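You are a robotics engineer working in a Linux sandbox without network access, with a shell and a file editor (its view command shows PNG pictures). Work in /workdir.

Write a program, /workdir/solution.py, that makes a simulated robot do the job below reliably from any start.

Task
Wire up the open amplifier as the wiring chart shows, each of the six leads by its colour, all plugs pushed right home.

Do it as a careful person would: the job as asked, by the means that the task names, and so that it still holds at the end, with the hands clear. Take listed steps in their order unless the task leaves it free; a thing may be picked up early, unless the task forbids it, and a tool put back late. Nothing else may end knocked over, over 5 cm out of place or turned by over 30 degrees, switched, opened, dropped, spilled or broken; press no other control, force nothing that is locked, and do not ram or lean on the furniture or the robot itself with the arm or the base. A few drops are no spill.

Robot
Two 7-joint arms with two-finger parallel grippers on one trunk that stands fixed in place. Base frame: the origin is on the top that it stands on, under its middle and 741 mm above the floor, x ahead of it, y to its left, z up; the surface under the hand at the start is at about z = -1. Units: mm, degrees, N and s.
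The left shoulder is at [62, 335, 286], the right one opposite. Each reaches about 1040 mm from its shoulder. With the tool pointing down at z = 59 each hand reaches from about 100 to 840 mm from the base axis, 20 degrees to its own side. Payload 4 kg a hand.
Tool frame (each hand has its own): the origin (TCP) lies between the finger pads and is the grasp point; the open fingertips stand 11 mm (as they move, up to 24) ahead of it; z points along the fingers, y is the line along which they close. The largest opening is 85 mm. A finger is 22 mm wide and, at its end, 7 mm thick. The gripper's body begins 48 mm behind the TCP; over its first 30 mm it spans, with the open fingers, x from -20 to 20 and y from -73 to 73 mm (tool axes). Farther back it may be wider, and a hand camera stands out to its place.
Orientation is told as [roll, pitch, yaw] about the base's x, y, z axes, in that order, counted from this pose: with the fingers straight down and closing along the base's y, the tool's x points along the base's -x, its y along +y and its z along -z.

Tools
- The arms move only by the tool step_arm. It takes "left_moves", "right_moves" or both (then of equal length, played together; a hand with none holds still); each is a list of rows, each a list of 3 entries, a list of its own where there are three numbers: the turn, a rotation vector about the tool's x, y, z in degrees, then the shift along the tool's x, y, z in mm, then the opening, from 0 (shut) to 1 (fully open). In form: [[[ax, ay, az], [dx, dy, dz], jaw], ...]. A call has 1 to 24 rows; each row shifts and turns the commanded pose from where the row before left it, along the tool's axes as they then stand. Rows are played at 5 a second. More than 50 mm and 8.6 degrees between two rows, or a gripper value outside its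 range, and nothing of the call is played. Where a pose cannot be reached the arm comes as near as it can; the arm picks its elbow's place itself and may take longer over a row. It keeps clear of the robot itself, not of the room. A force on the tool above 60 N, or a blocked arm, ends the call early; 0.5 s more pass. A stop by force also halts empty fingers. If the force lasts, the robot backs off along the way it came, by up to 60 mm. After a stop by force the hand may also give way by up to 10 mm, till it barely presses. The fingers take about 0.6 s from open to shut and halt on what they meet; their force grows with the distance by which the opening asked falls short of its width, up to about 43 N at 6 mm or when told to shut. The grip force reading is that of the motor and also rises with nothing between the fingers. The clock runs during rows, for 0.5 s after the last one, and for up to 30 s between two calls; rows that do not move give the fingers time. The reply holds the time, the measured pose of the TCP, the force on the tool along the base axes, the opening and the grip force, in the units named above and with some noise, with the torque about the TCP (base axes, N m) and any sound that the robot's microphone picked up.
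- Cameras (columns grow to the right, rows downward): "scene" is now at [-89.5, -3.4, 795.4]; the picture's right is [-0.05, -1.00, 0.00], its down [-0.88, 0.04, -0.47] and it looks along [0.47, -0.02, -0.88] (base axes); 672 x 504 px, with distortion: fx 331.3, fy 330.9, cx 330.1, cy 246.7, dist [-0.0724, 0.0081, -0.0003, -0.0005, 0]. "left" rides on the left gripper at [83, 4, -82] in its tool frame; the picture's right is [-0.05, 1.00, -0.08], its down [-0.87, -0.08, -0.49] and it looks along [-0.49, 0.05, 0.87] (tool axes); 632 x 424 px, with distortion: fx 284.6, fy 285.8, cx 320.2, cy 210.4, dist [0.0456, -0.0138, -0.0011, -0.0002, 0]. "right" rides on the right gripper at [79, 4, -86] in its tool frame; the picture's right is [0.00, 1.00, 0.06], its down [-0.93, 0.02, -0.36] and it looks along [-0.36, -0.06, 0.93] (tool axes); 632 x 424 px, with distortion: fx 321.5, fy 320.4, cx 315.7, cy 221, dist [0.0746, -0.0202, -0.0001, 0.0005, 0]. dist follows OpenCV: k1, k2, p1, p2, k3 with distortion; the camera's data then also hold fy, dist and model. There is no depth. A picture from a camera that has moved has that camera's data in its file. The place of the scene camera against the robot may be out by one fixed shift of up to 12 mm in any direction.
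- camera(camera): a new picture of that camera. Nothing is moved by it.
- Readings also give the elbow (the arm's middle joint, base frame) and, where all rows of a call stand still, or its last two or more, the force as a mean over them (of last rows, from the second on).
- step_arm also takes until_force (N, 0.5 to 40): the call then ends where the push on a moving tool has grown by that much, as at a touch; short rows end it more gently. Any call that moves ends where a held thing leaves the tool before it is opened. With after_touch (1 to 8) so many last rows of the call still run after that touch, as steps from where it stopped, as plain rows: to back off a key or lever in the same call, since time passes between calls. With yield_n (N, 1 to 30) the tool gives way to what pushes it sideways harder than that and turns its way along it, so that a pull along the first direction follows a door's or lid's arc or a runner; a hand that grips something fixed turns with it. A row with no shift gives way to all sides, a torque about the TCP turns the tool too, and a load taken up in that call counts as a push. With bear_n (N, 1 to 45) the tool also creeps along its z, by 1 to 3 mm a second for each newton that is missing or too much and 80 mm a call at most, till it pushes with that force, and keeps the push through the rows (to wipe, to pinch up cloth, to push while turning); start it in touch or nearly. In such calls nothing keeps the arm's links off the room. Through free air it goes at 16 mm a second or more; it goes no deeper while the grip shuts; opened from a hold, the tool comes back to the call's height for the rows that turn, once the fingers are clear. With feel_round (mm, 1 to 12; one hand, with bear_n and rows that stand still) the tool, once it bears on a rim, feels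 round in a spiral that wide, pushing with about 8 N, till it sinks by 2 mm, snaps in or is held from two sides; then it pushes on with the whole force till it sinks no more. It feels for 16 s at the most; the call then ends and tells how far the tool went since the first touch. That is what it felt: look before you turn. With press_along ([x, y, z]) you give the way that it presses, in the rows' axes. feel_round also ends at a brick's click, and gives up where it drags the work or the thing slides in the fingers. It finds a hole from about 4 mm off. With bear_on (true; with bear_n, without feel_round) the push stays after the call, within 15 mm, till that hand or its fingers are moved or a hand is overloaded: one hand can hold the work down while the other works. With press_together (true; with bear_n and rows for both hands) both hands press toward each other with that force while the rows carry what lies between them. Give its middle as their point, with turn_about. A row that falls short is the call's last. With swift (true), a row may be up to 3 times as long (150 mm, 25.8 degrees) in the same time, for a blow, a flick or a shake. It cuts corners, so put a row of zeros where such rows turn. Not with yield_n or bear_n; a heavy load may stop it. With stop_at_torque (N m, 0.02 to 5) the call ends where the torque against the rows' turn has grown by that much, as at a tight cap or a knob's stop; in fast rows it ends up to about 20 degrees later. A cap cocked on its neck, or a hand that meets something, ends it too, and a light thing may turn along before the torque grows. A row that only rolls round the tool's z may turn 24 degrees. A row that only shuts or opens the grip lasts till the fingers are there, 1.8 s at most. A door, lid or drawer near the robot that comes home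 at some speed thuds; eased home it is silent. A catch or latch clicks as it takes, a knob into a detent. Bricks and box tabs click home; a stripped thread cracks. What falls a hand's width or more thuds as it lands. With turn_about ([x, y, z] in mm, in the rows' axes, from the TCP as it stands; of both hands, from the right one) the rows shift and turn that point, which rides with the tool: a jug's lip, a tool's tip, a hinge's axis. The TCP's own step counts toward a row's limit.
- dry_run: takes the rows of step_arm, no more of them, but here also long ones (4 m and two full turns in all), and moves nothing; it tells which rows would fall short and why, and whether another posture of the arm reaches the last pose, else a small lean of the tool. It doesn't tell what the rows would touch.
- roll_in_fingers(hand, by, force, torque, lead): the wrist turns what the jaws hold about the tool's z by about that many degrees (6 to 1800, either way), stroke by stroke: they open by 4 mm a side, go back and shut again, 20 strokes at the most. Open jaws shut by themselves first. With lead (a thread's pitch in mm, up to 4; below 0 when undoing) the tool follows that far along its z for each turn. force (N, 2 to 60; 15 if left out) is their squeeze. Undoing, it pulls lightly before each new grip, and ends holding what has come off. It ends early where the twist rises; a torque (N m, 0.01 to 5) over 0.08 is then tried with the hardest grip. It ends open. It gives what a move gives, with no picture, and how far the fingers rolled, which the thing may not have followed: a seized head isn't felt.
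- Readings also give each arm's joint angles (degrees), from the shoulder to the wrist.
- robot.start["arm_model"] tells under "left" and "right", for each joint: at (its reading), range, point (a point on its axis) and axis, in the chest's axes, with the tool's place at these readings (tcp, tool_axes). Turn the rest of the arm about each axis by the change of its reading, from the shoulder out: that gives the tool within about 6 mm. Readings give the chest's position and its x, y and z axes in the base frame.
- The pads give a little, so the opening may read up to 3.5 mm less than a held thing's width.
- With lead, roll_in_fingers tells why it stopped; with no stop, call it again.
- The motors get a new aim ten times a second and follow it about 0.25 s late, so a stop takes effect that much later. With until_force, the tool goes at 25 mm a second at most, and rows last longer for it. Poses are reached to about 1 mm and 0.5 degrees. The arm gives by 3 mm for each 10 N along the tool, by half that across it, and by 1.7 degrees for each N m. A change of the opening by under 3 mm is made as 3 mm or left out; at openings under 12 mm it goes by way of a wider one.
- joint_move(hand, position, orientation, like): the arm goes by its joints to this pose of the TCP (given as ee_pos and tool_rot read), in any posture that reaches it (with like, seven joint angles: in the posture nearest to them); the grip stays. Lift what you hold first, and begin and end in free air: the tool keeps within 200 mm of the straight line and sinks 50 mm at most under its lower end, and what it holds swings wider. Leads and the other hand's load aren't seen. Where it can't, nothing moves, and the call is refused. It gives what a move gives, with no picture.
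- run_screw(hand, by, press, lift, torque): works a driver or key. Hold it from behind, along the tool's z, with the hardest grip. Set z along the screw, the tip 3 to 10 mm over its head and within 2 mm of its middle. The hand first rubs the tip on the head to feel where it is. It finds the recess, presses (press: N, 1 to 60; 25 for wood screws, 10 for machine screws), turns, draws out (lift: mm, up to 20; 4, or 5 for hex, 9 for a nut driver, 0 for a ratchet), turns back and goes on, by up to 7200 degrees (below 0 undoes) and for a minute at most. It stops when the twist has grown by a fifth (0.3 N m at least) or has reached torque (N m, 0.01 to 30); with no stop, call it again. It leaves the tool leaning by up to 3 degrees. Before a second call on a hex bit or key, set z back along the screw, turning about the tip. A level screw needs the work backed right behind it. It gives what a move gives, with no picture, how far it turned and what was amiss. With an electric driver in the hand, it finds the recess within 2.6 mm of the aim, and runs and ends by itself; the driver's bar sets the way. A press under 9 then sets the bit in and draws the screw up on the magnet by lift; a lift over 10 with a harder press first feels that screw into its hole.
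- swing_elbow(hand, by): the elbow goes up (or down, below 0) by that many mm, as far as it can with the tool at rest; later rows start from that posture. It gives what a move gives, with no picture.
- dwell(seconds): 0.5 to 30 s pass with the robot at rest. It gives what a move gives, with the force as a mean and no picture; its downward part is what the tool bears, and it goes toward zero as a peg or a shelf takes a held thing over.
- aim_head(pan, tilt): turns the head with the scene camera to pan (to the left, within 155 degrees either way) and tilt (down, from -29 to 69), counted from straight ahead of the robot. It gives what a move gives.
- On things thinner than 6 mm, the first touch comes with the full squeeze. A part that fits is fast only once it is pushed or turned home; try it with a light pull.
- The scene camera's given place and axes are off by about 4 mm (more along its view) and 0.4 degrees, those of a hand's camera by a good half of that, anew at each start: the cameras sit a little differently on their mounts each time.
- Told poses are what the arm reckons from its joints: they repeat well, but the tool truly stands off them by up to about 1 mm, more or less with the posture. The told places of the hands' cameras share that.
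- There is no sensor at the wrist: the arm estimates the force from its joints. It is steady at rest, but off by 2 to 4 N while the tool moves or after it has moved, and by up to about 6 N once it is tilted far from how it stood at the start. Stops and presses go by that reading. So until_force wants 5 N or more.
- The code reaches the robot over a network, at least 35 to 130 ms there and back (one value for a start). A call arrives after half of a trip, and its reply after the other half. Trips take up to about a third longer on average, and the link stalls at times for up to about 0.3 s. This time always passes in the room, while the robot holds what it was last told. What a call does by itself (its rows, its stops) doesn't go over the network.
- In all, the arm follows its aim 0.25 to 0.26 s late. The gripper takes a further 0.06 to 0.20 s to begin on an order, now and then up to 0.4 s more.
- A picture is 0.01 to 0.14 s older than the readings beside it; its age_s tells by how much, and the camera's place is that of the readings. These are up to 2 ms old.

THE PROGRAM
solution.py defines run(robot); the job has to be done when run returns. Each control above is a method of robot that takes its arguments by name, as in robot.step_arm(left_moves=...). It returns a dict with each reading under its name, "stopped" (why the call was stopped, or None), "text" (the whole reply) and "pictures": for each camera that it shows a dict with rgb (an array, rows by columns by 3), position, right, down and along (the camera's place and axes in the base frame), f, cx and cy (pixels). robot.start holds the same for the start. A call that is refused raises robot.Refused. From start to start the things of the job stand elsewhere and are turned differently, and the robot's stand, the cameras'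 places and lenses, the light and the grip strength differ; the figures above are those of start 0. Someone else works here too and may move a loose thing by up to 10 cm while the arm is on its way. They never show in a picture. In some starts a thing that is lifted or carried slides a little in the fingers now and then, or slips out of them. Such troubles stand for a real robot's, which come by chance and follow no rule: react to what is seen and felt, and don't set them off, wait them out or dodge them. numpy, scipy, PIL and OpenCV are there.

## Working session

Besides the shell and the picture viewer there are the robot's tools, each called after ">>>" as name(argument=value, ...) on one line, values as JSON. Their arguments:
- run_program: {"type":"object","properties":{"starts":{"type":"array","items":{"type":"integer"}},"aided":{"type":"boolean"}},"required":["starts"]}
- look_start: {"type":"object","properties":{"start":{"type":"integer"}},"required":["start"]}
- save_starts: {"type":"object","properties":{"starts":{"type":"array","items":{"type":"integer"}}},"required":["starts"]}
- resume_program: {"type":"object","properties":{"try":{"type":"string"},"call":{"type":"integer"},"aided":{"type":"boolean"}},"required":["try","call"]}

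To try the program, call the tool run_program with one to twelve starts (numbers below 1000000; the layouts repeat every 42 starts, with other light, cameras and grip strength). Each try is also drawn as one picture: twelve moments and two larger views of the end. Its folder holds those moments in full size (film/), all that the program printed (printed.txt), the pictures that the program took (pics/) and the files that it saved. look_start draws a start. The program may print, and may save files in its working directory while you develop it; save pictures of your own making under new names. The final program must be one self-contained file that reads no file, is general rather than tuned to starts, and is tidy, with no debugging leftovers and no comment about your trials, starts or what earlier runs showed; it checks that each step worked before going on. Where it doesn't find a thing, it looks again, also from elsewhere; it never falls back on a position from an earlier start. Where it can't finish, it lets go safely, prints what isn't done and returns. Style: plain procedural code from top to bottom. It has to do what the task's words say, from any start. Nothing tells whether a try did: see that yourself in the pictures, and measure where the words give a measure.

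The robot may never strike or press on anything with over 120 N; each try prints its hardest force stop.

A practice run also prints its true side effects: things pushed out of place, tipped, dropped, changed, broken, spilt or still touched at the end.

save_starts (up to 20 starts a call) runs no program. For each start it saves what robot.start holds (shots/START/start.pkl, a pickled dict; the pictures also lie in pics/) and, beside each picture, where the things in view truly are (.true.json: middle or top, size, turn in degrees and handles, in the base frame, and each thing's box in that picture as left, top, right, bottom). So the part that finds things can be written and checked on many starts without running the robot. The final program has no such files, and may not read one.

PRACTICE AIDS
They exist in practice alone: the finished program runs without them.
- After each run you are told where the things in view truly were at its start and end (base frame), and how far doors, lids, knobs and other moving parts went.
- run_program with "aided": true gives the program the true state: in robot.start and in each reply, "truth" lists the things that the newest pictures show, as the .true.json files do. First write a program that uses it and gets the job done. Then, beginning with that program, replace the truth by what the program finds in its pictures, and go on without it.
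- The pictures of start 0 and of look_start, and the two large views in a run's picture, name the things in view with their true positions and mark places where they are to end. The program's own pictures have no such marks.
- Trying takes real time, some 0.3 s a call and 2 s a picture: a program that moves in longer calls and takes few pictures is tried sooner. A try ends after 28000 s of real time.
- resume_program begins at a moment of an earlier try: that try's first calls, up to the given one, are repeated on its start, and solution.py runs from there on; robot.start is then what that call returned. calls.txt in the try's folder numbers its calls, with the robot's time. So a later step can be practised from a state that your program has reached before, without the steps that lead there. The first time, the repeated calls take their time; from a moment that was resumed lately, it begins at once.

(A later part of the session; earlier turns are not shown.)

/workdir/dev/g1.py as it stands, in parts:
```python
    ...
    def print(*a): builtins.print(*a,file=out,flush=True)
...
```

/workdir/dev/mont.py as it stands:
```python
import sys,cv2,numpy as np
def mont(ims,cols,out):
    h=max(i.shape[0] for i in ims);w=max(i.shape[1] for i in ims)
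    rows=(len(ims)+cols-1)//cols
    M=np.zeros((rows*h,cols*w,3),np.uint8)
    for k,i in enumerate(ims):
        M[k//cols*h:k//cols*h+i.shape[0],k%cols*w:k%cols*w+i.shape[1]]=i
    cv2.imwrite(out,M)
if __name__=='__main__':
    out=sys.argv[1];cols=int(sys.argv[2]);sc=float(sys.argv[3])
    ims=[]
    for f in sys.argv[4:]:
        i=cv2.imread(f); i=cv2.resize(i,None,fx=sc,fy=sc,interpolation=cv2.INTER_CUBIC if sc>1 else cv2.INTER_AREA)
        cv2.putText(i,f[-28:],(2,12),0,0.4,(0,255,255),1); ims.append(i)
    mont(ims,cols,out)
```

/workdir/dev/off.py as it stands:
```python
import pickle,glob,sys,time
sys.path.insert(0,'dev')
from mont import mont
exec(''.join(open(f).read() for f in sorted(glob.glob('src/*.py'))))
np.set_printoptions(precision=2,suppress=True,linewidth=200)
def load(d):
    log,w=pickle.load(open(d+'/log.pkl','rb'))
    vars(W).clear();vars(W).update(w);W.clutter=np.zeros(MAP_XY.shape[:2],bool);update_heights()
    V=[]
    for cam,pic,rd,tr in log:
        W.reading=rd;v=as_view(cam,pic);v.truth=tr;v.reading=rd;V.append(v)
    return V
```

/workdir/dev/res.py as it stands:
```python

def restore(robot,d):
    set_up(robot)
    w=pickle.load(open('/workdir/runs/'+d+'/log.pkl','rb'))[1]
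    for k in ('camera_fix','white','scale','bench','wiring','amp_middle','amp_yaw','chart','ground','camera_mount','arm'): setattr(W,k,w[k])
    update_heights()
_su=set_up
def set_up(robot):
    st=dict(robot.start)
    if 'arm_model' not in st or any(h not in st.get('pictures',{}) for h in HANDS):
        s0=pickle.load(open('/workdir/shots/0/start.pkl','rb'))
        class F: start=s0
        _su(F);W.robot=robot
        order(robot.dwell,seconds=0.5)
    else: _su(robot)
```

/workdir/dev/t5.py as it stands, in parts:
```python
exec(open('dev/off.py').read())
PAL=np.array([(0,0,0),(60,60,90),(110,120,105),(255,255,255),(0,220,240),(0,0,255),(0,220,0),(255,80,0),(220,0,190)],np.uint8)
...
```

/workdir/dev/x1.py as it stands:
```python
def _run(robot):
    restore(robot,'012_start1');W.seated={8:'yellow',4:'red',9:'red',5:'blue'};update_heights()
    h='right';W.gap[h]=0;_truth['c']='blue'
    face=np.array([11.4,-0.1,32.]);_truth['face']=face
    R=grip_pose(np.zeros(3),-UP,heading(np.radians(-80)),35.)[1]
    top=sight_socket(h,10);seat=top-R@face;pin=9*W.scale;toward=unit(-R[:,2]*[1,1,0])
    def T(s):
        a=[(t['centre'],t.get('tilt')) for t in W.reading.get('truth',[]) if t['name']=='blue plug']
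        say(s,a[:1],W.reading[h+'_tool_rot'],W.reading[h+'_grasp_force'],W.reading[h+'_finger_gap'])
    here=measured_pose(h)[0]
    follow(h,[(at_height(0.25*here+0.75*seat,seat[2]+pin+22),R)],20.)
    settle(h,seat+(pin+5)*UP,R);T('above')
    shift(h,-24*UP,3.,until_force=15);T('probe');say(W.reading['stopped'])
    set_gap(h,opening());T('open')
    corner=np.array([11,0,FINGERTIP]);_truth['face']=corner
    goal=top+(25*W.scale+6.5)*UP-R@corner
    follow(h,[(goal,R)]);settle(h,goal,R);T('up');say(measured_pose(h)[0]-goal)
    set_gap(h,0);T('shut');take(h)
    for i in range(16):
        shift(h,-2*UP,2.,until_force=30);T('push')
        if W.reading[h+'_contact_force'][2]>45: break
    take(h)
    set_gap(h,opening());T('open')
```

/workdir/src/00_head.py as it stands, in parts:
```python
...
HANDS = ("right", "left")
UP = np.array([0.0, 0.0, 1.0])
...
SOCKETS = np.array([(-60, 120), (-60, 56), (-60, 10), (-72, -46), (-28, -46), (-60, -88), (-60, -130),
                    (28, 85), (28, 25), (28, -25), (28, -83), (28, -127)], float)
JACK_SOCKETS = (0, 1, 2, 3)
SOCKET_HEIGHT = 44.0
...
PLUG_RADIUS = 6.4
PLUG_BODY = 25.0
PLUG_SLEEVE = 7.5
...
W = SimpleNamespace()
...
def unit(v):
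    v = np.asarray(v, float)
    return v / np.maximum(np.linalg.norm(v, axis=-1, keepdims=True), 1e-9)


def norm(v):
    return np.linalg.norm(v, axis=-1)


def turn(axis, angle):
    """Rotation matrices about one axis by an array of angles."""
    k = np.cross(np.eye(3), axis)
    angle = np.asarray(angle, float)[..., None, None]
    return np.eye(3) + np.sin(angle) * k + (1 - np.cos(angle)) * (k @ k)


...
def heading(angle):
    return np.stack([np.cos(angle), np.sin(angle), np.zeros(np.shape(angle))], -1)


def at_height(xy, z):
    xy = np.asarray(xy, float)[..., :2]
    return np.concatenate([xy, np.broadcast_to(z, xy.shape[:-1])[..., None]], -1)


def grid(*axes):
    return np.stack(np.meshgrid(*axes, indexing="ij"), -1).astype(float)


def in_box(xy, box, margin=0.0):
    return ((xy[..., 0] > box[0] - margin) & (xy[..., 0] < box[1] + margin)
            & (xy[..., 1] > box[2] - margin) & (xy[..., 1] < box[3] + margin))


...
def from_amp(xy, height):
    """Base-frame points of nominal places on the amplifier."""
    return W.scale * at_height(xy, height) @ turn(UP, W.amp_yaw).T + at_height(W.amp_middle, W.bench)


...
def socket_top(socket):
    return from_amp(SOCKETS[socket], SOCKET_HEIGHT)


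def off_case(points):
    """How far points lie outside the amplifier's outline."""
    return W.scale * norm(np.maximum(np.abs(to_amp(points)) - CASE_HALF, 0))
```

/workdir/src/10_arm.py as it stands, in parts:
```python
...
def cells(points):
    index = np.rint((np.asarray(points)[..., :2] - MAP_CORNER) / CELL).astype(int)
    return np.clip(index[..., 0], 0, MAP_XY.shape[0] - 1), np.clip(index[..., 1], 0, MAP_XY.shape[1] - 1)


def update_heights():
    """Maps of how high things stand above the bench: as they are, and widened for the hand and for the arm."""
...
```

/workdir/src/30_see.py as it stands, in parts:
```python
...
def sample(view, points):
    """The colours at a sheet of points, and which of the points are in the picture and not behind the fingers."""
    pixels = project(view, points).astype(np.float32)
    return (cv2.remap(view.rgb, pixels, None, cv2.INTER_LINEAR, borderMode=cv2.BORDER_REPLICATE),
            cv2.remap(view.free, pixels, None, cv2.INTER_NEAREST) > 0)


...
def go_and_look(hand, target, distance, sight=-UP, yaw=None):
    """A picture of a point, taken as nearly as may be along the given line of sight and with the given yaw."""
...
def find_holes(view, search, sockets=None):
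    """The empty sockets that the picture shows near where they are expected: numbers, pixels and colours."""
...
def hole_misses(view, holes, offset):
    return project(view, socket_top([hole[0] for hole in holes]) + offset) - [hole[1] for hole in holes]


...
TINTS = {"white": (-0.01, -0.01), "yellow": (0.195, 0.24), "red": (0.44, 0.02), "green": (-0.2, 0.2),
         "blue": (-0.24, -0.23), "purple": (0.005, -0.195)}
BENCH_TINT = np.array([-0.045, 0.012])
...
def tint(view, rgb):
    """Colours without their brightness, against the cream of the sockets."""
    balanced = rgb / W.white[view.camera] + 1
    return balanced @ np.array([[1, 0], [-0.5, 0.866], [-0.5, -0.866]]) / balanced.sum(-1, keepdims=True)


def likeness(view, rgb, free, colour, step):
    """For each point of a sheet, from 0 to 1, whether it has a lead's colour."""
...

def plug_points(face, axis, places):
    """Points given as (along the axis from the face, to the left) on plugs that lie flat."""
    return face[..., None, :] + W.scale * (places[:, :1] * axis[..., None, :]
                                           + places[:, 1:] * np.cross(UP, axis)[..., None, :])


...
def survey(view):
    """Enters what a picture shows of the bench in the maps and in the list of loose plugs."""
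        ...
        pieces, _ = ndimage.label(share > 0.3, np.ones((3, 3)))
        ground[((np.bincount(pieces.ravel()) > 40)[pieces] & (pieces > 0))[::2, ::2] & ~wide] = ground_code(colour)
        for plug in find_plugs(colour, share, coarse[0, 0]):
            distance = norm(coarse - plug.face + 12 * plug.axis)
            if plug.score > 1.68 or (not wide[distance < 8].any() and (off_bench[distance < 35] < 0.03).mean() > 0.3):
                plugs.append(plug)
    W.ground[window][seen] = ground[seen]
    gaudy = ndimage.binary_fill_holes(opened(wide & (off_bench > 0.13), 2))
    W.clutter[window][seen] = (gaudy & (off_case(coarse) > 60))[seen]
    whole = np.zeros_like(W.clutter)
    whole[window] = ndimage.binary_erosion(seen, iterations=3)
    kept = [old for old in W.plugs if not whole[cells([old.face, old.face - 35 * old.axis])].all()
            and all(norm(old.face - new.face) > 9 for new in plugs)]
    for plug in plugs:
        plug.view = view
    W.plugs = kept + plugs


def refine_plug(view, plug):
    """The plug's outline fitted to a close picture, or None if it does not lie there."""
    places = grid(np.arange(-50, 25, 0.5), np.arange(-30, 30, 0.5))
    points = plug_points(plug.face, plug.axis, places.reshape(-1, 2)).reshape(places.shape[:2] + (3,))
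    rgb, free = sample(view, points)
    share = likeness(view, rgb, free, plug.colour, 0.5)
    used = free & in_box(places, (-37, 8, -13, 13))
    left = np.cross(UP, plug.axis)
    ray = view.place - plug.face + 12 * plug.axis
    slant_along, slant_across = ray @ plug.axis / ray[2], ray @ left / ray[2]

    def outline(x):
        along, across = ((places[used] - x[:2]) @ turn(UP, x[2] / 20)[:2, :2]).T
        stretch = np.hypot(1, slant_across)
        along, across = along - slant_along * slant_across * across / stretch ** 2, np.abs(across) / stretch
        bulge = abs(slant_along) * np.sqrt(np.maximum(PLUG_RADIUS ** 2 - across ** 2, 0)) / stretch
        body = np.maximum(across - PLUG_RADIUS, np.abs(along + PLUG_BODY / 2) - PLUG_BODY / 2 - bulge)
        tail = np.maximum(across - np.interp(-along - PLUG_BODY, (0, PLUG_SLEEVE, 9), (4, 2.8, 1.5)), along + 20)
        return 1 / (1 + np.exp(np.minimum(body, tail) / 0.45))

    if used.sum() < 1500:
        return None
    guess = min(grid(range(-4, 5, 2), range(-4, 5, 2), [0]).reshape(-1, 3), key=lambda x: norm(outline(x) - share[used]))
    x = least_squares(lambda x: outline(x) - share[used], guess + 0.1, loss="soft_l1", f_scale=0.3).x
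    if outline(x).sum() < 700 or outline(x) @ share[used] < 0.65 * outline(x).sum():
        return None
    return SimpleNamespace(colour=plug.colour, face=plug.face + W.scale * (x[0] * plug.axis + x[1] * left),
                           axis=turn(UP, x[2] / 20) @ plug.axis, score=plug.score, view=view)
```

```bash
cd /workdir; cut -c1-400 runs/015_start1/log.txt
```

```text
  756    3   sight #2 [ 0.4 -0.3 -0.6] [10]
  756    3     true in hand [-0.6 -0.5  0.2] tilt 2
  761   10 above [([401.0, -106.0, 71.0], 1)] [0.1, -55.2, 99.9] 33.9 14.0
  763   14     probe 15 [-0.  -1.3  4.6] [3.6, -0.7, 1.8] 13.6
  763   14 probe [([402.0, -105.0, 61.0], 1)] [-0.2, -55.3, 100.3] 33.7 13.6
  763   14 stopped in row 7 (right hand): the force on the tool changed by as much as was asked; the commanded pose now lies on the row's line, as far along as the tool got
  764   15 open [([402.0, -105.0, 61.0], 1)] [0.2, -54.8, 100.0] 0.2 22.8
  767   18 up [([402.0, -105.0, 61.0], 1)] [0.1, -54.6, 99.9] 0.0 22.4
  767   18 [ 0.   0.3 -0.9]
  768   20 shut [([401.0, -102.0, 61.0], 9)] [0.1, -54.7, 100.0] 29.4 2.4
  768   22     probe 30 [-0.2 -0.6 33.4] [-0.6, -2.3, 5.8] 2.8
  768   22 push [([401.0, -102.0, 61.0], 10)] [0.0, -54.9, 100.1] 29.0 2.8
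  769   24     probe 30 [-0.5 -0.5 32.9] [-0.6, -1.9, 7.9] 2.8
  769   24 push [([401.0, -102.0, 61.0], 10)] [0.0, -55.1, 100.1] 29.4 2.8
  770   26     probe 30 [-0.6 -1.  32.1] [0.4, -0.5, 10.8] 2.8
  770   26 push [([401.0, -102.0, 61.0], 11)] [-0.3, -55.3, 100.3] 29.3 2.8
  771   28     probe 30 [-1.  -1.1 31.9] [0.3, 0.0, 14.2] 2.8
  771   28 push [([401.0, -102.0, 61.0], 12)] [-0.4, -55.5, 100.5] 29.0 2.8
  772   30     probe 30 [-1.6 -1.3 31.6] [0.3, -0.5, 16.4] 2.8
  772   30 push [([402.0, -101.0, 60.0], 12)] [-0.5, -55.6, 100.6] 29.5 2.8
  772   32     probe 30 [-2.4 -1.8 31.2] [-0.3, 1.0, 20.4] 2.8
  772   32 push [([402.0, -101.0, 60.0], 14)] [-0.7, -55.8, 100.8] 28.9 2.8
  773   34     probe 30 [-2.7 -1.7 31. ] [-0.4, -0.4, 25.3] 2.8
  773   34 push [([402.0, -101.0, 60.0], 14)] [-0.7, -56.0, 100.8] 28.8 2.8
  774   35     probe 30 [-2.8 -1.8 31. ] [-0.2, 0.5, 29.8] 2.8
  774   35 push [([402.0, -101.0, 60.0], 14)] [-0.9, -56.3, 101.0] 29.6 2.8
  775   38     probe 30 [-2.7 -1.8 30.9] [-0.5, -0.2, 34.3] 2.8
  775   38 push [([402.0, -101.0, 60.0], 14)] [-1.0, -56.4, 101.1] 28.6 2.8
  776   40     probe 30 [-2.7 -1.8 30.9] [-0.9, -0.9, 38.9] 2.8
  776   40 push [([402.0, -101.0, 60.0], 14)] [-1.0, -56.6, 101.2] 29.1 2.8
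  777   41     probe 30 [-2.5 -1.9 30.9] [-1.4, -1.6, 43.6] 2.8
  777   41 push [([402.0, -101.0, 60.0], 14)] [-1.1, -56.8, 101.3] 29.4 2.8
  777   43     probe 30 [-2.5 -1.9 30.8] [-1.6, -2.4, 47.4] 2.4
  777   43 push [([401.0, -101.0, 60.0], 14)] [-1.2, -57.0, 101.4] 29.4 2.4
  779   48 open [([402.0, -102.0, 61.0], 12)] [-1.1, -57.1, 101.3] 0.1 22.8
  779   48 END {8: 'yellow', 4: 'red', 9: 'red', 5: 'blue'}
```

```bash
cd /workdir && sed -i 's/set_gap(h,0);T/set_gap(h,9.0);T/; s/25\*W.scale+6.5/25*W.scale+9/' dev/x1.py && cat src/*.py dev/dbg.py dev/res.py dev/x1.py > solution.py; cd runs/015_start1/pics; python3 - <<'E'
import cv2,glob,sys
sys.path.insert(0,'/workdir/dev')
from mont import mont
fs=sorted(glob.glob('*_right.png'));print(fs)
mont([cv2.resize(cv2.imread(f)[110:300,235:375],None,fx=2.5,fy=2.5) for f in fs[-2:]],2,'/tmp/m.png')
E
```

```text
['468_right.png', '470_right.png', '482_right.png', '495_right.png']
```

View /tmp/m.png

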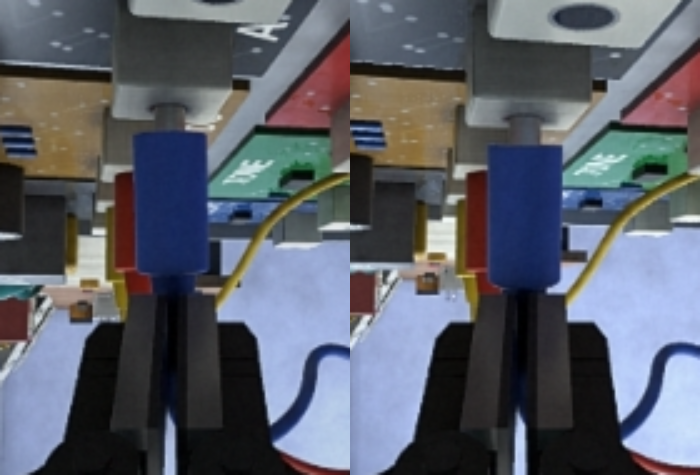

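>>> resume_program(try="012_start1", call=421, aided=true)

```text
start 1: the program ran to its end; ended at 784 s after 33 calls; force stops 0; side effects: the hand isn't clear of wa blue a; picture: runs/016_start1/film.png
truly, at the start (base frame, mm): yellow lead middle [149.0, 197.0, -1.0]; yellow plug middle [151.0, 111.0, 3.0], turned 69.0 degrees; yellow plug middle [245.0, 175.0, 3.0], turned -120.0 degrees; red lead middle [255.0, -382.0, -1.0]; red plug middle [215.0, -304.0, 3.0], turned 3.0 degrees; red plug middle [278.0, -315.0, 3.0], turned -163.0 degrees; white lead middle [366.0, 278.0, -1.0]; white plug middle [370.0, 200.0, 3.0], turned 27.0 degrees; white plug middle [440.0, 222.0, 3.0], turned -139.0 degrees; green lead middle [383.0, -305.0, -1.0]; green plug middle [312.0, -285.0, 3.0], turned -158.0 degrees; green plug middle [323.0, -239.0, 3.0], turned 60.0 degrees; blue lead middle [542.0, 324.0, -1.0]; blue plug middle [476.0, 263.0, 3.0], turned -36.0 degrees; blue plug middle [581.0, 246.0, 3.0], turned -168.0 degrees; purple lead middle [497.0, -329.0, -1.0]
truly, at the end (base frame, mm): yellow lead middle [326.0, -22.0, 52.0]; yellow plug middle [400.0, 11.0, 56.0], turned -52.0 degrees; yellow plug middle [244.0, -23.0, 8.0], turned -101.0 degrees; red lead middle [340.0, -40.0, 109.0]; red plug middle [401.0, -43.0, 56.0], turned 170.0 degrees; red plug middle [342.0, -67.0, 56.0], turned 119.0 degrees; white lead middle [366.0, 278.0, -1.0]; white plug middle [370.0, 200.0, 3.0], turned 27.0 degrees; white plug middle [440.0, 222.0, 3.0], turned -139.0 degrees; green lead middle [383.0, -305.0, -1.0]; green plug middle [312.0, -285.0, 3.0], turned -158.0 degrees; green plug middle [323.0, -239.0, 3.0], turned 60.0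 degrees; blue lead middle [340.0, -83.0, 96.0]; blue plug middle [402.0, -105.0, 56.0], turned -72.0 degrees; blue plug middle [308.0, -112.0, 56.0], turned -14.0 degrees; purple lead middle [497.0, -329.0, -1.0]
```

```bash
cd /workdir; cut -c1-400 runs/016_start1/log.txt
```

```text
  756    3   sight #2 [ 0.4 -0.3 -0.6] [10]
  756    3     true in hand [-0.6 -0.5  0.2] tilt 2
  761   10 above [([402.0, -105.0, 71.0], 1)] [0.0, -55.1, 99.8] 33.9 14.0
  763   14     probe 15 [-0.  -1.2  3.4] [0.9, -0.9, -1.1] 13.6
  763   14 probe [([402.0, -105.0, 60.0], 1)] [0.2, -55.4, 100.1] 34.3 13.6
  763   14 stopped in row 8 (right hand): the force on the tool changed by as much as was asked; the commanded pose now lies on the row's line, as far along as the tool got
  764   15 open [([402.0, -105.0, 60.0], 1)] [0.5, -54.9, 99.8] 0.1 22.4
  768   19 up [([402.0, -105.0, 60.0], 1)] [0.7, -55.0, 99.0] 0.1 22.8
  768   19 [ 0.2 -0.5 -0.6]
  769   21 shut [([402.0, -105.0, 60.0], 1)] [0.7, -55.0, 99.0] 0.0 9.2
  770   23     probe 30 [ 0.4  0.1 33.9] [-0.4, 0.9, -0.6] 9.2
  770   23 push [([402.0, -105.0, 60.0], 1)] [0.7, -55.0, 99.0] 0.1 9.2
  771   25     probe 30 [ 0.6  0.3 31.3] [1.7, 0.4, 1.2] 9.2
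  771   25 push [([402.0, -105.0, 60.0], 1)] [0.7, -55.0, 99.0] 0.6 9.2
  772   26     probe 30 [ 0.4  0.3 30.9] [1.0, -0.2, 2.5] 9.2
  772   26 push [([402.0, -105.0, 60.0], 2)] [0.6, -55.0, 99.1] 0.1 9.2
  772   27     probe 30 [ 0.1 -0.2 30.2] [1.9, -0.9, 7.4] 9.2
  772   27 push [([402.0, -105.0, 60.0], 2)] [0.1, -55.4, 99.6] 0.1 9.2
  773   28     probe 30 [-0.1 -0.9 30. ] [1.2, -1.2, 9.0] 9.6
  773   28 push [([402.0, -105.0, 60.0], 2)] [-0.1, -55.6, 99.8] 0.1 9.6
  774   29     probe 30 [-0.2 -0.9 29.8] [2.3, -0.8, 12.6] 9.6
  774   29 push [([402.0, -104.0, 60.0], 2)] [-0.4, -55.7, 100.1] 1.0 9.6
  775   31     probe 30 [-0.5 -1.4 29.6] [1.7, -1.3, 16.9] 10.0
  775   31 push [([403.0, -104.0, 60.0], 3)] [-0.7, -55.9, 100.3] 0.7 10.0
  776   32     probe 30 [-1.1 -1.8 29.3] [2.3, 0.5, 20.2] 10.4
  776   32 push [([403.0, -104.0, 60.0], 5)] [-0.9, -56.2, 100.5] 1.9 10.4
  777   33     probe 30 [-1.1 -2.  29.2] [1.9, -0.3, 23.1] 10.4
  777   33 push [([403.0, -104.0, 60.0], 5)] [-0.9, -56.3, 100.5] 1.6 10.4
  777   34     probe 30 [-1.3 -2.1 29.2] [1.4, -1.0, 27.4] 10.4
  777   34 push [([403.0, -104.0, 60.0], 5)] [-1.0, -56.5, 100.6] 1.4 10.4
  777   35   heard snap
  778   35     probe 30 [-0.2 -1.4 25.6] [1.6, -1.7, 28.0] 10.0
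  778   35 push [([403.0, -105.0, 56.0], 3)] [-0.9, -56.4, 100.6] 1.4 10.0
  779   36     probe 30 [-0.2 -1.5 25.5] [1.1, -2.6, 32.2] 10.4
  779   36 push [([403.0, -105.0, 56.0], 3)] [-1.1, -56.5, 100.7] 1.9 10.4
  780   38     probe 30 [-0.1 -1.5 25.6] [0.6, -3.1, 36.7] 10.4
  780   38 push [([403.0, -105.0, 56.0], 3)] [-1.2, -56.7, 100.9] 0.7 10.4
  781   39     probe 30 [ 0.  -1.7 25.5] [-0.1, -3.6, 41.0] 10.4
  781   39 push [([403.0, -105.0, 56.0], 3)] [-1.3, -56.8, 101.0] 1.4 10.4
  781   40     probe 30 [ 0.1 -1.8 25.4] [-0.5, -4.0, 45.4] 10.4
  781   40 push [([403.0, -105.0, 56.0], 3)] [-1.4, -57.0, 101.1] 1.6 10.4
  784   43 open [([402.0, -105.0, 56.0], 2)] [-1.3, -57.4, 101.1] 0.0 22.4
  784   43 END {8: 'yellow', 4: 'red', 9: 'red', 5: 'blue'}
```

```bash
cd /workdir && cat > /tmp/a.py <<'E'
exec(open('dev/off.py').read())
ims=[]
for d,ts in (('012_start0',(482,520,692,778,829)),('012_start1',(755,967,1122,1226,1434))):
  V=load('runs/'+d)
  for v in V:
    if round(v.reading['time']) not in ts: continue
    step=0.4;search=5
    span = step * np.arange(-round((search + 7.2) / step), round((search + 7.2) / step) + 1)
    radius = norm(grid(np.arange(-18, 19), np.arange(-18, 19))) * step
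    for s in range(12):
        rgb, free = sample(v, from_amp(SOCKETS[s] + grid(span, span), SOCKET_HEIGHT))
        pattern = np.clip(radius - (2.3 if s in JACK_SOCKETS else 3.25), -0.6, 0.6).astype(np.float32)
        m = cv2.matchTemplate(rgb.min(-1), pattern, cv2.TM_CCOEFF_NORMED).max()
        im=cv2.resize((rgb*free[...,None])[...,::-1].astype('uint8'),(84,84))
        e=np.degrees(np.arcsin(unit(v.place-socket_top(s))[2]))
        cv2.putText(im,'%d %.2f %d'%(s,m,e),(1,9),0,0.35,(0,0,255),1);ims.append(im)
mont(ims,12,'/tmp/m.png')
E
python3 /tmp/a.py
```

```text
(no output)
```

View /tmp/m.png

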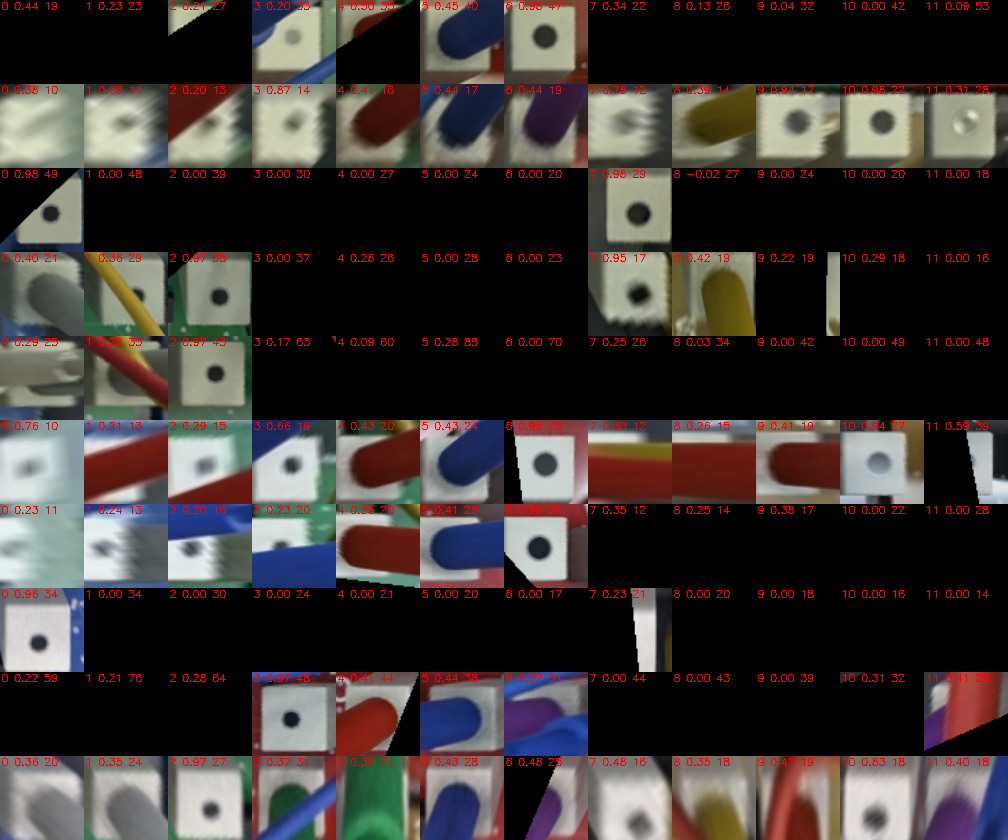

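```bash
cd /workdir && cp -r src src_v1 && python3 - <<'E'
import re
s=open('src/30_see.py').read()
i=s.index('def refine_plug')
s=s[:i]+'''def middle_of(plug):
    return plug.face - PLUG_BODY / 2 * W.scale * plug.axis


def sight_plug(view, plug, search):
    """Fits a plug's outline to a picture.  Gives the eye, the ray to the plug's middle and the normal of the plane
    in which its axis is seen, or None if the picture shows no such plug there."""
    ray = unit(middle_of(plug) - view.place)
    left = unit(np.cross(plug.axis, ray))
    slant = abs(ray @ plug.axis) / norm(np.cross(ray, plug.axis))
    places = grid(np.arange(-40, 36, 0.5), np.arange(-32, 32, 0.5))
    rgb, free = sample(view, middle_of(plug) + W.scale * places @ [plug.axis, left])
    used = free & in_box(places, (-20, 16, -9, 9), search)
    if slant > 1.5 or used.sum() < 1500:
        return None
    share, places = likeness(view, rgb, free, plug.colour, 0.5)[used], places[used]

    def outline(x, every=1):
        along, across = ((places[::every] - x[:2]) @ turn(UP, x[2] / 20)[:2, :2]).T
        bulge = slant * np.sqrt(np.maximum(PLUG_RADIUS ** 2 - across ** 2, 0))
        body = np.maximum(np.abs(across) - PLUG_RADIUS, np.abs(along) - PLUG_BODY / 2 - bulge)
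        tail = np.abs(across) - np.interp(-along - PLUG_BODY / 2, (0, PLUG_SLEEVE, 9, 12, 14), (4, 2.8, 1.5, 1.5, -2))
        return 1 / (1 + np.exp(np.minimum(body, np.maximum(tail, along)) / 0.45))

    guesses = grid(range(-6, 7, 3), np.linspace(-search, search, 7), np.linspace(-search, search, 5)).reshape(-1, 3)
    guess = min(guesses, key=lambda x: norm(outline(x, 3) - share[::3]) ** 2 + 0.3 * x @ x)
    x = least_squares(lambda x: outline(x) - share, guess + 0.1, loss="soft_l1", f_scale=0.3).x
    if outline(x).sum() < 800 or outline(x) @ share < 0.6 * outline(x).sum():
        return None
    ray = unit(middle_of(plug) + W.scale * x[:2] @ [plug.axis, left] - view.place)
    return view.place, ray, unit(np.cross(heading(x[2] / 20)[:2] @ [plug.axis, left], ray))


def refine_plug(views, plug, search=5):
    """A plug as some pictures show it, or None.  Its tilt and height are kept where the pictures don't tell them."""
    sights = [sight for sight in (sight_plug(view, plug, search) for view in views) if sight]
    if not sights:
        return None
    eyes, rays, normals = map(np.array, zip(*sights))
    before = np.r_[middle_of(plug), np.arctan2(plug.axis[1], plug.axis[0]), np.arcsin(plug.axis[2])]

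    def axis_of(x):
        return np.cos(x[4]) * heading(x[3]) + np.sin(x[4]) * UP

    x = least_squares(lambda x: np.r_[np.cross(rays, x[:3] - eyes).ravel(), 50 * normals @ axis_of(x),
                                      (x - before) * (0, 0, 0.08, 0, 3)], before).x
    return SimpleNamespace(colour=plug.colour, face=x[:3] + PLUG_BODY / 2 * W.scale * axis_of(x), axis=axis_of(x),
                           score=plug.score, view=plug.view, parallax=norm(normals[:, None] - normals).max())


def resting_height(tilt):
    """How high the middle of a plug is while its front edge is on the bench."""
    return W.bench + W.scale * (PLUG_BODY / 2 * np.abs(np.sin(tilt)) + PLUG_RADIUS * np.cos(tilt))


def measure_plug(hand, plug, views):
    """Looks at a plug from its sides, since its cord may hold it aslant.  Adds new pictures to the given ones."""
    left = unit(np.cross(UP, plug.axis))
    left *= np.sign(left @ (views[0].place - plug.face)) or 1
    found = None
    for sight in (None, 0.8 * left - UP, -0.8 * left - UP):
        if sight is not None:
            views += filter(None, [go_and_look(hand, middle_of(plug), 210, sight)])
        found = refine_plug(views, plug, 11)
        found = found and refine_plug(views, found)
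        if found and found.parallax > 0.45:
            break
    if not found or found.parallax < 0.25:
        return found and refine_plug(views[:1], plug)
    middle, tilt = middle_of(found), np.arcsin(found.axis[2])
    if abs(tilt) < 0.06:
        found.axis, tilt = unit(found.axis * [1, 1, 0]), 0.0
    if middle[2] < resting_height(tilt) + 3.5:
        middle = refine_plug(views[:1], SimpleNamespace(**{**vars(found), "face": found.face})) and middle
        middle[2] = resting_height(tilt)
    found.face = middle + PLUG_BODY / 2 * W.scale * found.axis
    return found
'''
s=s.replace('''        middle = refine_plug(views[:1], SimpleNamespace(**{**vars(found), "face": found.face})) and middle
''','')
s=s.replace('''    W.clutter[window][seen] = (gaudy & (off_case(coarse) > 60))[seen]
''','''    for plug in plugs:
        gaudy &= norm(coarse - middle_of(plug)) > 32
    W.clutter[window][seen] = (gaudy & (off_case(coarse) > 60))[seen]
''')
open('src/30_see.py','w').write(s)
E
cat > /tmp/a.py <<'E'
exec(open('dev/off.py').read())
import itertools
res=[]
for d in ('012_start0','012_start1'):
  V=load('runs/'+d);W.seated={};update_heights()
  obs={}
  for i,v in enumerate(V):
    if v.reading[v.camera+'_finger_gap']<20: continue
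    W.plugs=[];W.clutter[:]=False;survey(v)
    for p in W.plugs:
        if norm(v.place-p.face)>300: continue
        for t in v.truth:
            if t['name']==p.colour+' plug' and norm(np.array(t['centre'])-middle_of(p))<12:
                obs.setdefault((p.colour,tuple(t['centre']),t['tilt']),[]).append((i,p))
  for k,o in obs.items():
    for (i,p),(j,_) in list(itertools.combinations(o,2))[:6]:
        t0=time.time();f=refine_plug([V[i],V[j]],p,11);f=f and refine_plug([V[i],V[j]],f)
        if f and f.parallax>0.4:
            tl=-np.degrees(np.arcsin(f.axis[2]));res.append((k[0]=='white',tl-(90-k[2]),middle_of(f)[2]-resting_height(np.radians(tl))))
            if k[2]<88 or abs(res[-1][1])>3: print(d,k,i,j,'par %.2f tilt %.1f/%d'%(f.parallax,tl,90-k[2]),middle_of(f)-k[1],'%.1f'%res[-1][2],'%.2fs'%(time.time()-t0))
r=np.array(res)
for w in (0,1): a=r[r[:,0]==w];print(w,len(a),a.mean(0),a.std(0))
E
python3 /tmp/a.py
```

```text
012_start0 ('yellow', (200.0, 22.0, 9.0), 68) 19 21 par 0.44 tilt 21.6/22 [-0.84  0.29 -0.76] -1.6 0.10s
012_start0 ('yellow', (200.0, 22.0, 9.0), 69) 24 33 par 0.44 tilt 22.7/21 [ 0.38 -0.65 -0.33] -1.3 0.10s
012_start0 ('yellow', (200.0, 22.0, 9.0), 69) 24 38 par 0.58 tilt 21.7/21 [ 0.47 -0.65  0.42] -0.4 0.10s
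012_start0 ('white', (391.0, 230.0, 5.0), 90) 26 43 par 0.60 tilt -4.5/0 [-2.17  2.06  3.18] 1.6 0.13s
012_start0 ('white', (391.0, 230.0, 5.0), 90) 26 44 par 0.71 tilt -3.5/0 [-1.72  1.64  2.22] 0.9 0.12s
012_start0 ('yellow', (193.0, 7.0, 8.0), 74) 58 65 par 0.57 tilt 16.2/16 [-0.06  0.8  -1.4 ] -2.3 0.10s
012_start0 ('yellow', (193.0, 7.0, 8.0), 74) 58 66 par 0.50 tilt 16.3/16 [-0.12  1.03 -0.8 ] -1.7 0.10s
012_start0 ('yellow', (193.0, 7.0, 8.0), 74) 58 67 par 0.77 tilt 16.1/16 [-0.05  0.66 -1.75] -2.6 0.12s
012_start0 ('yellow', (193.0, 7.0, 8.0), 74) 58 68 par 0.77 tilt 16.6/16 [ 0.05  0.67 -1.78] -2.7 0.10s
012_start1 ('white', (370.0, 200.0, 3.0), 90) 13 65 par 0.81 tilt -5.6/0 [-0.38  3.25  4.53] 2.7 0.14s
012_start1 ('white', (370.0, 200.0, 3.0), 90) 13 66 par 1.15 tilt -6.4/0 [-0.47  4.21  5.2 ] 3.2 0.15s
012_start1 ('white', (440.0, 222.0, 3.0), 90) 33 65 par 0.51 tilt -6.3/0 [-3.1   3.38  8.57] 6.5 0.13s
012_start1 ('white', (440.0, 222.0, 3.0), 90) 34 65 par 0.84 tilt -7.6/0 [-3.36  2.88  9.64] 7.3 0.14s
012_start1 ('white', (440.0, 222.0, 3.0), 90) 34 66 par 0.70 tilt -7.0/0 [-3.38  2.75  8.81] 6.6 0.14s
012_start1 ('yellow', (244.0, -23.0, 8.0), 67) 91 95 par 0.72 tilt 23.7/23 [-1.8   1.06  1.42] 1.0 0.10s
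012_start1 ('yellow', (244.0, -23.0, 8.0), 67) 92 95 par 0.60 tilt 23.8/23 [-2.29  1.24  1.67] 1.3 0.11s
0 26 [ 0.   -0.44 -1.12] [0.   0.83 1.48]
1 10 [ 1.   -4.68  2.96] [0.   2.09 2.74]
```

```bash
cd /workdir && cat > /tmp/a.py <<'E'
exec(open('dev/off.py').read())
ims=[]
for d,ids in (('012_start0',(26,43,44,45)),('012_start1',(13,34,65,66,67))):
  V=load('runs/'+d)
  for i in ids:
    v=V[i];c=np.array([391,230,5.] if d[-1]=='0' else [440,222,3.])
    rgb,free=sample(v,c+at_height(grid(np.arange(-38,38,0.5),np.arange(-32,32,0.5)),0.))
    t=tint(v,cv2.GaussianBlur(rgb,(0,0),1));b=np.median(t[free],0);w=np.array(TINTS['white'])-b
    print(b,np.median(t[72:80,60:68].reshape(-1,2),0))
    g=lambda a:cv2.cvtColor((np.clip(a,0,1)*255).astype('uint8'),cv2.COLOR_GRAY2BGR)
    ims.append(np.vstack([rgb[...,::-1].astype('uint8'),g(likeness(v,rgb,free,'white',0.5)),g((t-b)@w/(w@w)*0.7+0.15)]))
mont(ims,9,'/tmp/m.png')
E
python3 /tmp/a.py
```

```text
[-0.05 -0.  ] [-0.01 -0.01]
[-0.05 -0.01] [-0.01 -0.01]
[-0.05 -0.  ] [-0.01 -0.01]
[-0.05 -0.01] [-0.   -0.01]
[-0.05  0.01] [-0.01 -0.01]
[-0.05  0.01] [-0.02 -0.02]
[-0.06  0.02] [-0.02 -0.02]
[-0.06  0.02] [-0.01 -0.01]
[-0.06  0.02] [-0.01 -0.01]
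```

View /tmp/m.png

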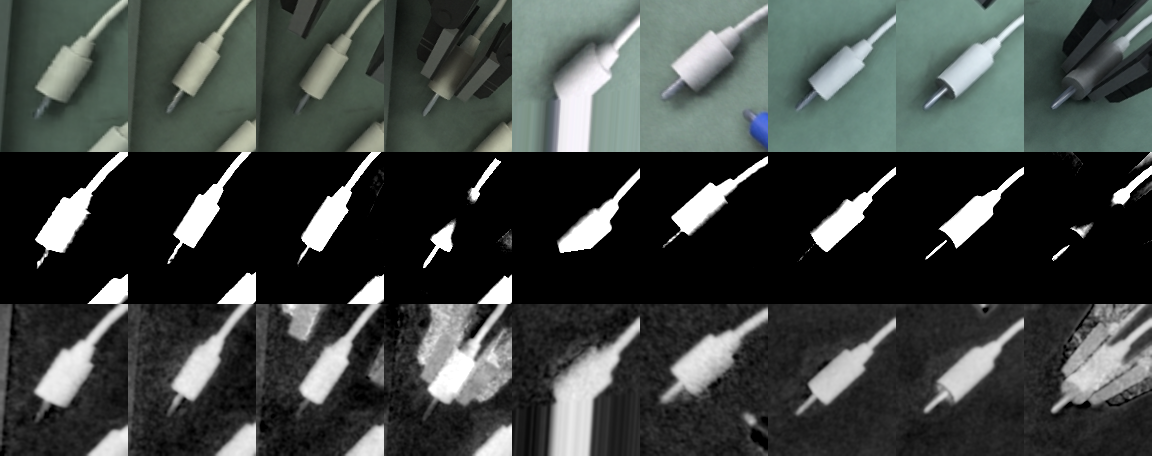

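```bash
cd /workdir && python3 - <<'E'
s=open('src/30_see.py').read()
s=s.replace('''    rgb, free = sample(view, middle_of(plug) + W.scale * places @ [plug.axis, left])
    used = free & in_box(places, (-20, 16, -9, 9), search)
    if slant > 1.5 or used.sum() < 1500:
        return None
    share, places = likeness(view, rgb, free, plug.colour, 0.5)[used], places[used]
''','''    points = middle_of(plug) + W.scale * places @ [plug.axis, left]
    rgb, free = sample(view, points)
    used = free & in_box(places, (-20, 16, -9, 9), search)
    if slant > 1.5 or used.sum() < 1500:
        return None
    share = likeness(view, rgb, free, plug.colour, 0.5)
    if plug.colour == "white":
        share = np.maximum(share, paler_than_bench(view, rgb, free, points))
    share, places = share[used], places[used]
''')
s=s.replace('''def plug_points(face''','''def paler_than_bench(view, rgb, free, points):
    """From 0 to 1, whether points lack the green of the bench behind them, as a white plug does even in the shade."""
    ray = points - view.place
    free = free & (W.heights[1][cells(view.place + ray * (W.bench - view.place[2]) / ray[..., 2:])] == 0)
    tints, light = tint(view, cv2.GaussianBlur(rgb, (0, 0), 1)), rgb.mean(-1)
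    green = free & (norm(tints - BENCH_TINT) < np.minimum(norm(tints - TINTS["white"]), 0.04))
    if green.sum() < 500:
        return np.zeros(free.shape)
    bench = np.median(tints[green], 0)
    wanted = TINTS["white"] - bench
    pale = np.clip(((tints - bench) @ wanted / (wanted @ wanted) - 0.4) / 0.4, 0, 1)
    return pale * (free & (norm(tints - TINTS["white"]) < 0.05) & (light > 0.5 * np.median(light[green])))


def plug_points(face''',1)
open('src/30_see.py','w').write(s)
E
cat > dev/t7.py <<'E'
exec(open('dev/off.py').read())
import itertools
res=[]
for d in sys.argv[1:]:
  V=load(d);W.seated={};update_heights()
  obs={}
  for i,v in enumerate(V):
    if v.reading[v.camera+'_finger_gap']<20: continue
    W.plugs=[];W.clutter[:]=False;W.ground=np.zeros(W.clutter.shape,np.int8);survey(v)
    for p in W.plugs:
        if norm(v.place-p.face)>380: continue
        for t in v.truth:
            if t['name']==p.colour+' plug' and norm(np.array(t['centre'])-middle_of(p))<12:
                obs.setdefault((p.colour,tuple(t['centre']),t['tilt']),[]).append((i,p))
  for k,o in obs.items():
    for (i,p),(j,_) in list(itertools.combinations(o,2))[:4]:
        f=refine_plug([V[i],V[j]],p,11);f=f and refine_plug([V[i],V[j]],f)
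        if f and f.parallax>0.45:
            tl=-np.degrees(np.arcsin(f.axis[2]));res.append((k[0]=='white',tl-(90-k[2]),middle_of(f)[2]-resting_height(np.radians(90-k[2]))))
            if abs(res[-1][1])>4 or abs(res[-1][2])>4: print(d[5:],k,i,j,'par %.2f tilt %.1f/%d'%(f.parallax,tl,90-k[2]),middle_of(f)-k[1],'%.1f'%res[-1][2])
r=np.array(res)
for w in (0,1): a=r[r[:,0]==w];print(w,len(a),a.mean(0),a.std(0),np.median(np.abs(a),0))
E
python3 dev/t7.py runs/012_start* runs/011_start{2,4,6,10,12,13,15,17}
```

```text
012_start0 ('yellow', (190.0, 173.0, 5.0), 90) 1 10 par 0.64 tilt -4.9/0 [ 0.38 -3.82  3.99] 3.4
012_start1 ('yellow', (151.0, 111.0, 3.0), 90) 9 10 par 0.72 tilt -1.2/0 [-1.05  3.26  4.96] 4.4
012_start1 ('yellow', (151.0, 111.0, 3.0), 90) 9 14 par 0.59 tilt -1.0/0 [-2.15  3.3   4.59] 4.0
012_start1 ('white', (440.0, 222.0, 3.0), 90) 12 13 par 0.90 tilt -4.0/0 [-4.    2.45  5.2 ] 4.6
012_start1 ('white', (440.0, 222.0, 3.0), 90) 12 34 par 0.56 tilt -2.2/0 [-4.21  3.    6.07] 5.5Traceback (most recent call last):
  File "/workdir/dev/t7.py", line 9, in <module>
    W.plugs=[];W.clutter[:]=False;W.ground=np.zeros(W.clutter.shape,np.int8);survey(v)
                                                                             ~~~~~~^^^
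  File "<string>", line 796, in survey
  File "<string>", line 714, in tint
AttributeError: 'types.SimpleNamespace' object has no attribute 'white'
```

```bash
cd /workdir && sed -i 's/outline(x).sum() < 800/outline(x).sum() < 1330/' src/30_see.py && sed -i 's/vars(W).clear();vars(W).update(w);/vars(W).clear();W.white=dict.fromkeys(HANDS,np.array([1.05,1.03,.92]));vars(W).update(w);/' dev/off.py && cat >> dev/off.py <<'E'
_load=load
def load(d):
    V=_load(d)
    if '011_' in d or '010_' in d:
        for h in HANDS: W.white[h]=np.median([x[2]/x[2].mean() for v in [v for v in V if v.camera==h][:3] for x in find_holes(v,5)],0)
    return V
E
python3 dev/t7.py runs/012_start* runs/011_start{2,4,6,10,12,13,15,17}
```

```text
012_start0 ('yellow', (190.0, 173.0, 5.0), 90) 1 10 par 0.64 tilt -4.9/0 [ 0.38 -3.82  3.99] 3.4
012_start1 ('yellow', (151.0, 111.0, 3.0), 90) 9 10 par 0.72 tilt -1.2/0 [-1.05  3.26  4.96] 4.4
012_start1 ('yellow', (151.0, 111.0, 3.0), 90) 9 14 par 0.59 tilt -1.0/0 [-2.15  3.3   4.59] 4.0
012_start1 ('white', (440.0, 222.0, 3.0), 90) 12 13 par 0.90 tilt -4.0/0 [-4.    2.45  5.2 ] 4.6
012_start1 ('white', (440.0, 222.0, 3.0), 90) 12 34 par 0.56 tilt -2.2/0 [-4.21  3.    6.07] 5.5Traceback (most recent call last):
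  File "/workdir/dev/t7.py", line 8, in <module>
    if v.reading[v.camera+'_finger_gap']<20: continue
       ~~~~~~~~~^^^^^^^^^^^^^^^^^^^^^^^^
KeyError: 'scene_finger_gap'
```

```bash
cd /workdir && sed -i "s/if v.reading\[v.camera+'_finger_gap'\]<20/if v.reading.get(v.camera+'_finger_gap',0)<20/" dev/t7.py; python3 dev/t7.py runs/012_start* runs/011_start{2,4,6,10,12,13,15,17} | tail -n +6; cat > /tmp/a.py <<'E'
exec(open('dev/off.py').read())
V=load('runs/012_start1');W.seated={}
for i,v in enumerate(V):
    hs=find_holes(v,5)
    if len(hs)>=4:
        f=least_squares(lambda x:hole_misses(v,hs,x).ravel(),np.zeros(3),loss='soft_l1')
        print(i,v.camera[0],len(hs),f.x,'%.2f'%np.abs(f.fun).mean(),np.round(v.reading[v.camera+'_joint angles']).astype(int))
E
python3 /tmp/a.py
```

```text
0 67 [ 0.   -0.85 -0.06] [0.   0.94 1.63] [0.   0.88 0.8 ]
1 18 [ 1.   -1.66  1.06] [0.   0.97 1.83] [1.   1.29 1.15]
0 r 12 [ 0.46 -0.33  0.13] 0.09 [ 34  32  -3  75  -5  82 144]
1 r 11 [ 1.08 -0.32  0.25] 0.06 [56 37 -1 73  8 84 41]
2 r 8 [ 0.72 -1.27 -0.72] 0.04 [ 31  10   0 120 -18  42 -99]
5 r 5 [ 1.81 -0.83 -0.44] 0.04 [-16   1  -2 119  -6  71 156]
6 r 9 [ 0.39 -1.46  0.06] 0.06 [ 14   2 -29 119 -11  66 122]
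7 l 11 [-0.85  1.35  0.12] 0.16 [ 39  34  -1  71  -7  84 140]
8 l 10 [-0.13  0.7   1.01] 0.13 [58 44  0 63  6 87 40]
9 l 12 [-2.99  0.01 -0.75] 0.13 [  38   11    2  118  -17   42 -105]
10 l 12 [0.99 0.47 2.34] 0.12 [  85   14   -2  103    7   73 -150]
11 l 4 [-0.99  1.06 -0.26] 0.10 [  40    1    4  119    5   71 -158]
13 l 4 [-0.64  0.03  1.68] 0.20 [  70   18    0  124    8   48 -156]
19 r 5 [-0.42  0.17 -1.22] 0.17 [ 36  41  28 114 -68  77 -24]
24 l 6 [-0.03  0.1   1.72] 0.29 [  81   33    1   98    8   59 -145]
28 r 6 [ 0.55 -0.15 -1.27] 0.27 [-13  34 -31 126 -40  44 -42]
32 r 6 [ 1.33 -0.49 -0.36] 0.26 [ 18  49  15  97 -53  84 -24]
```

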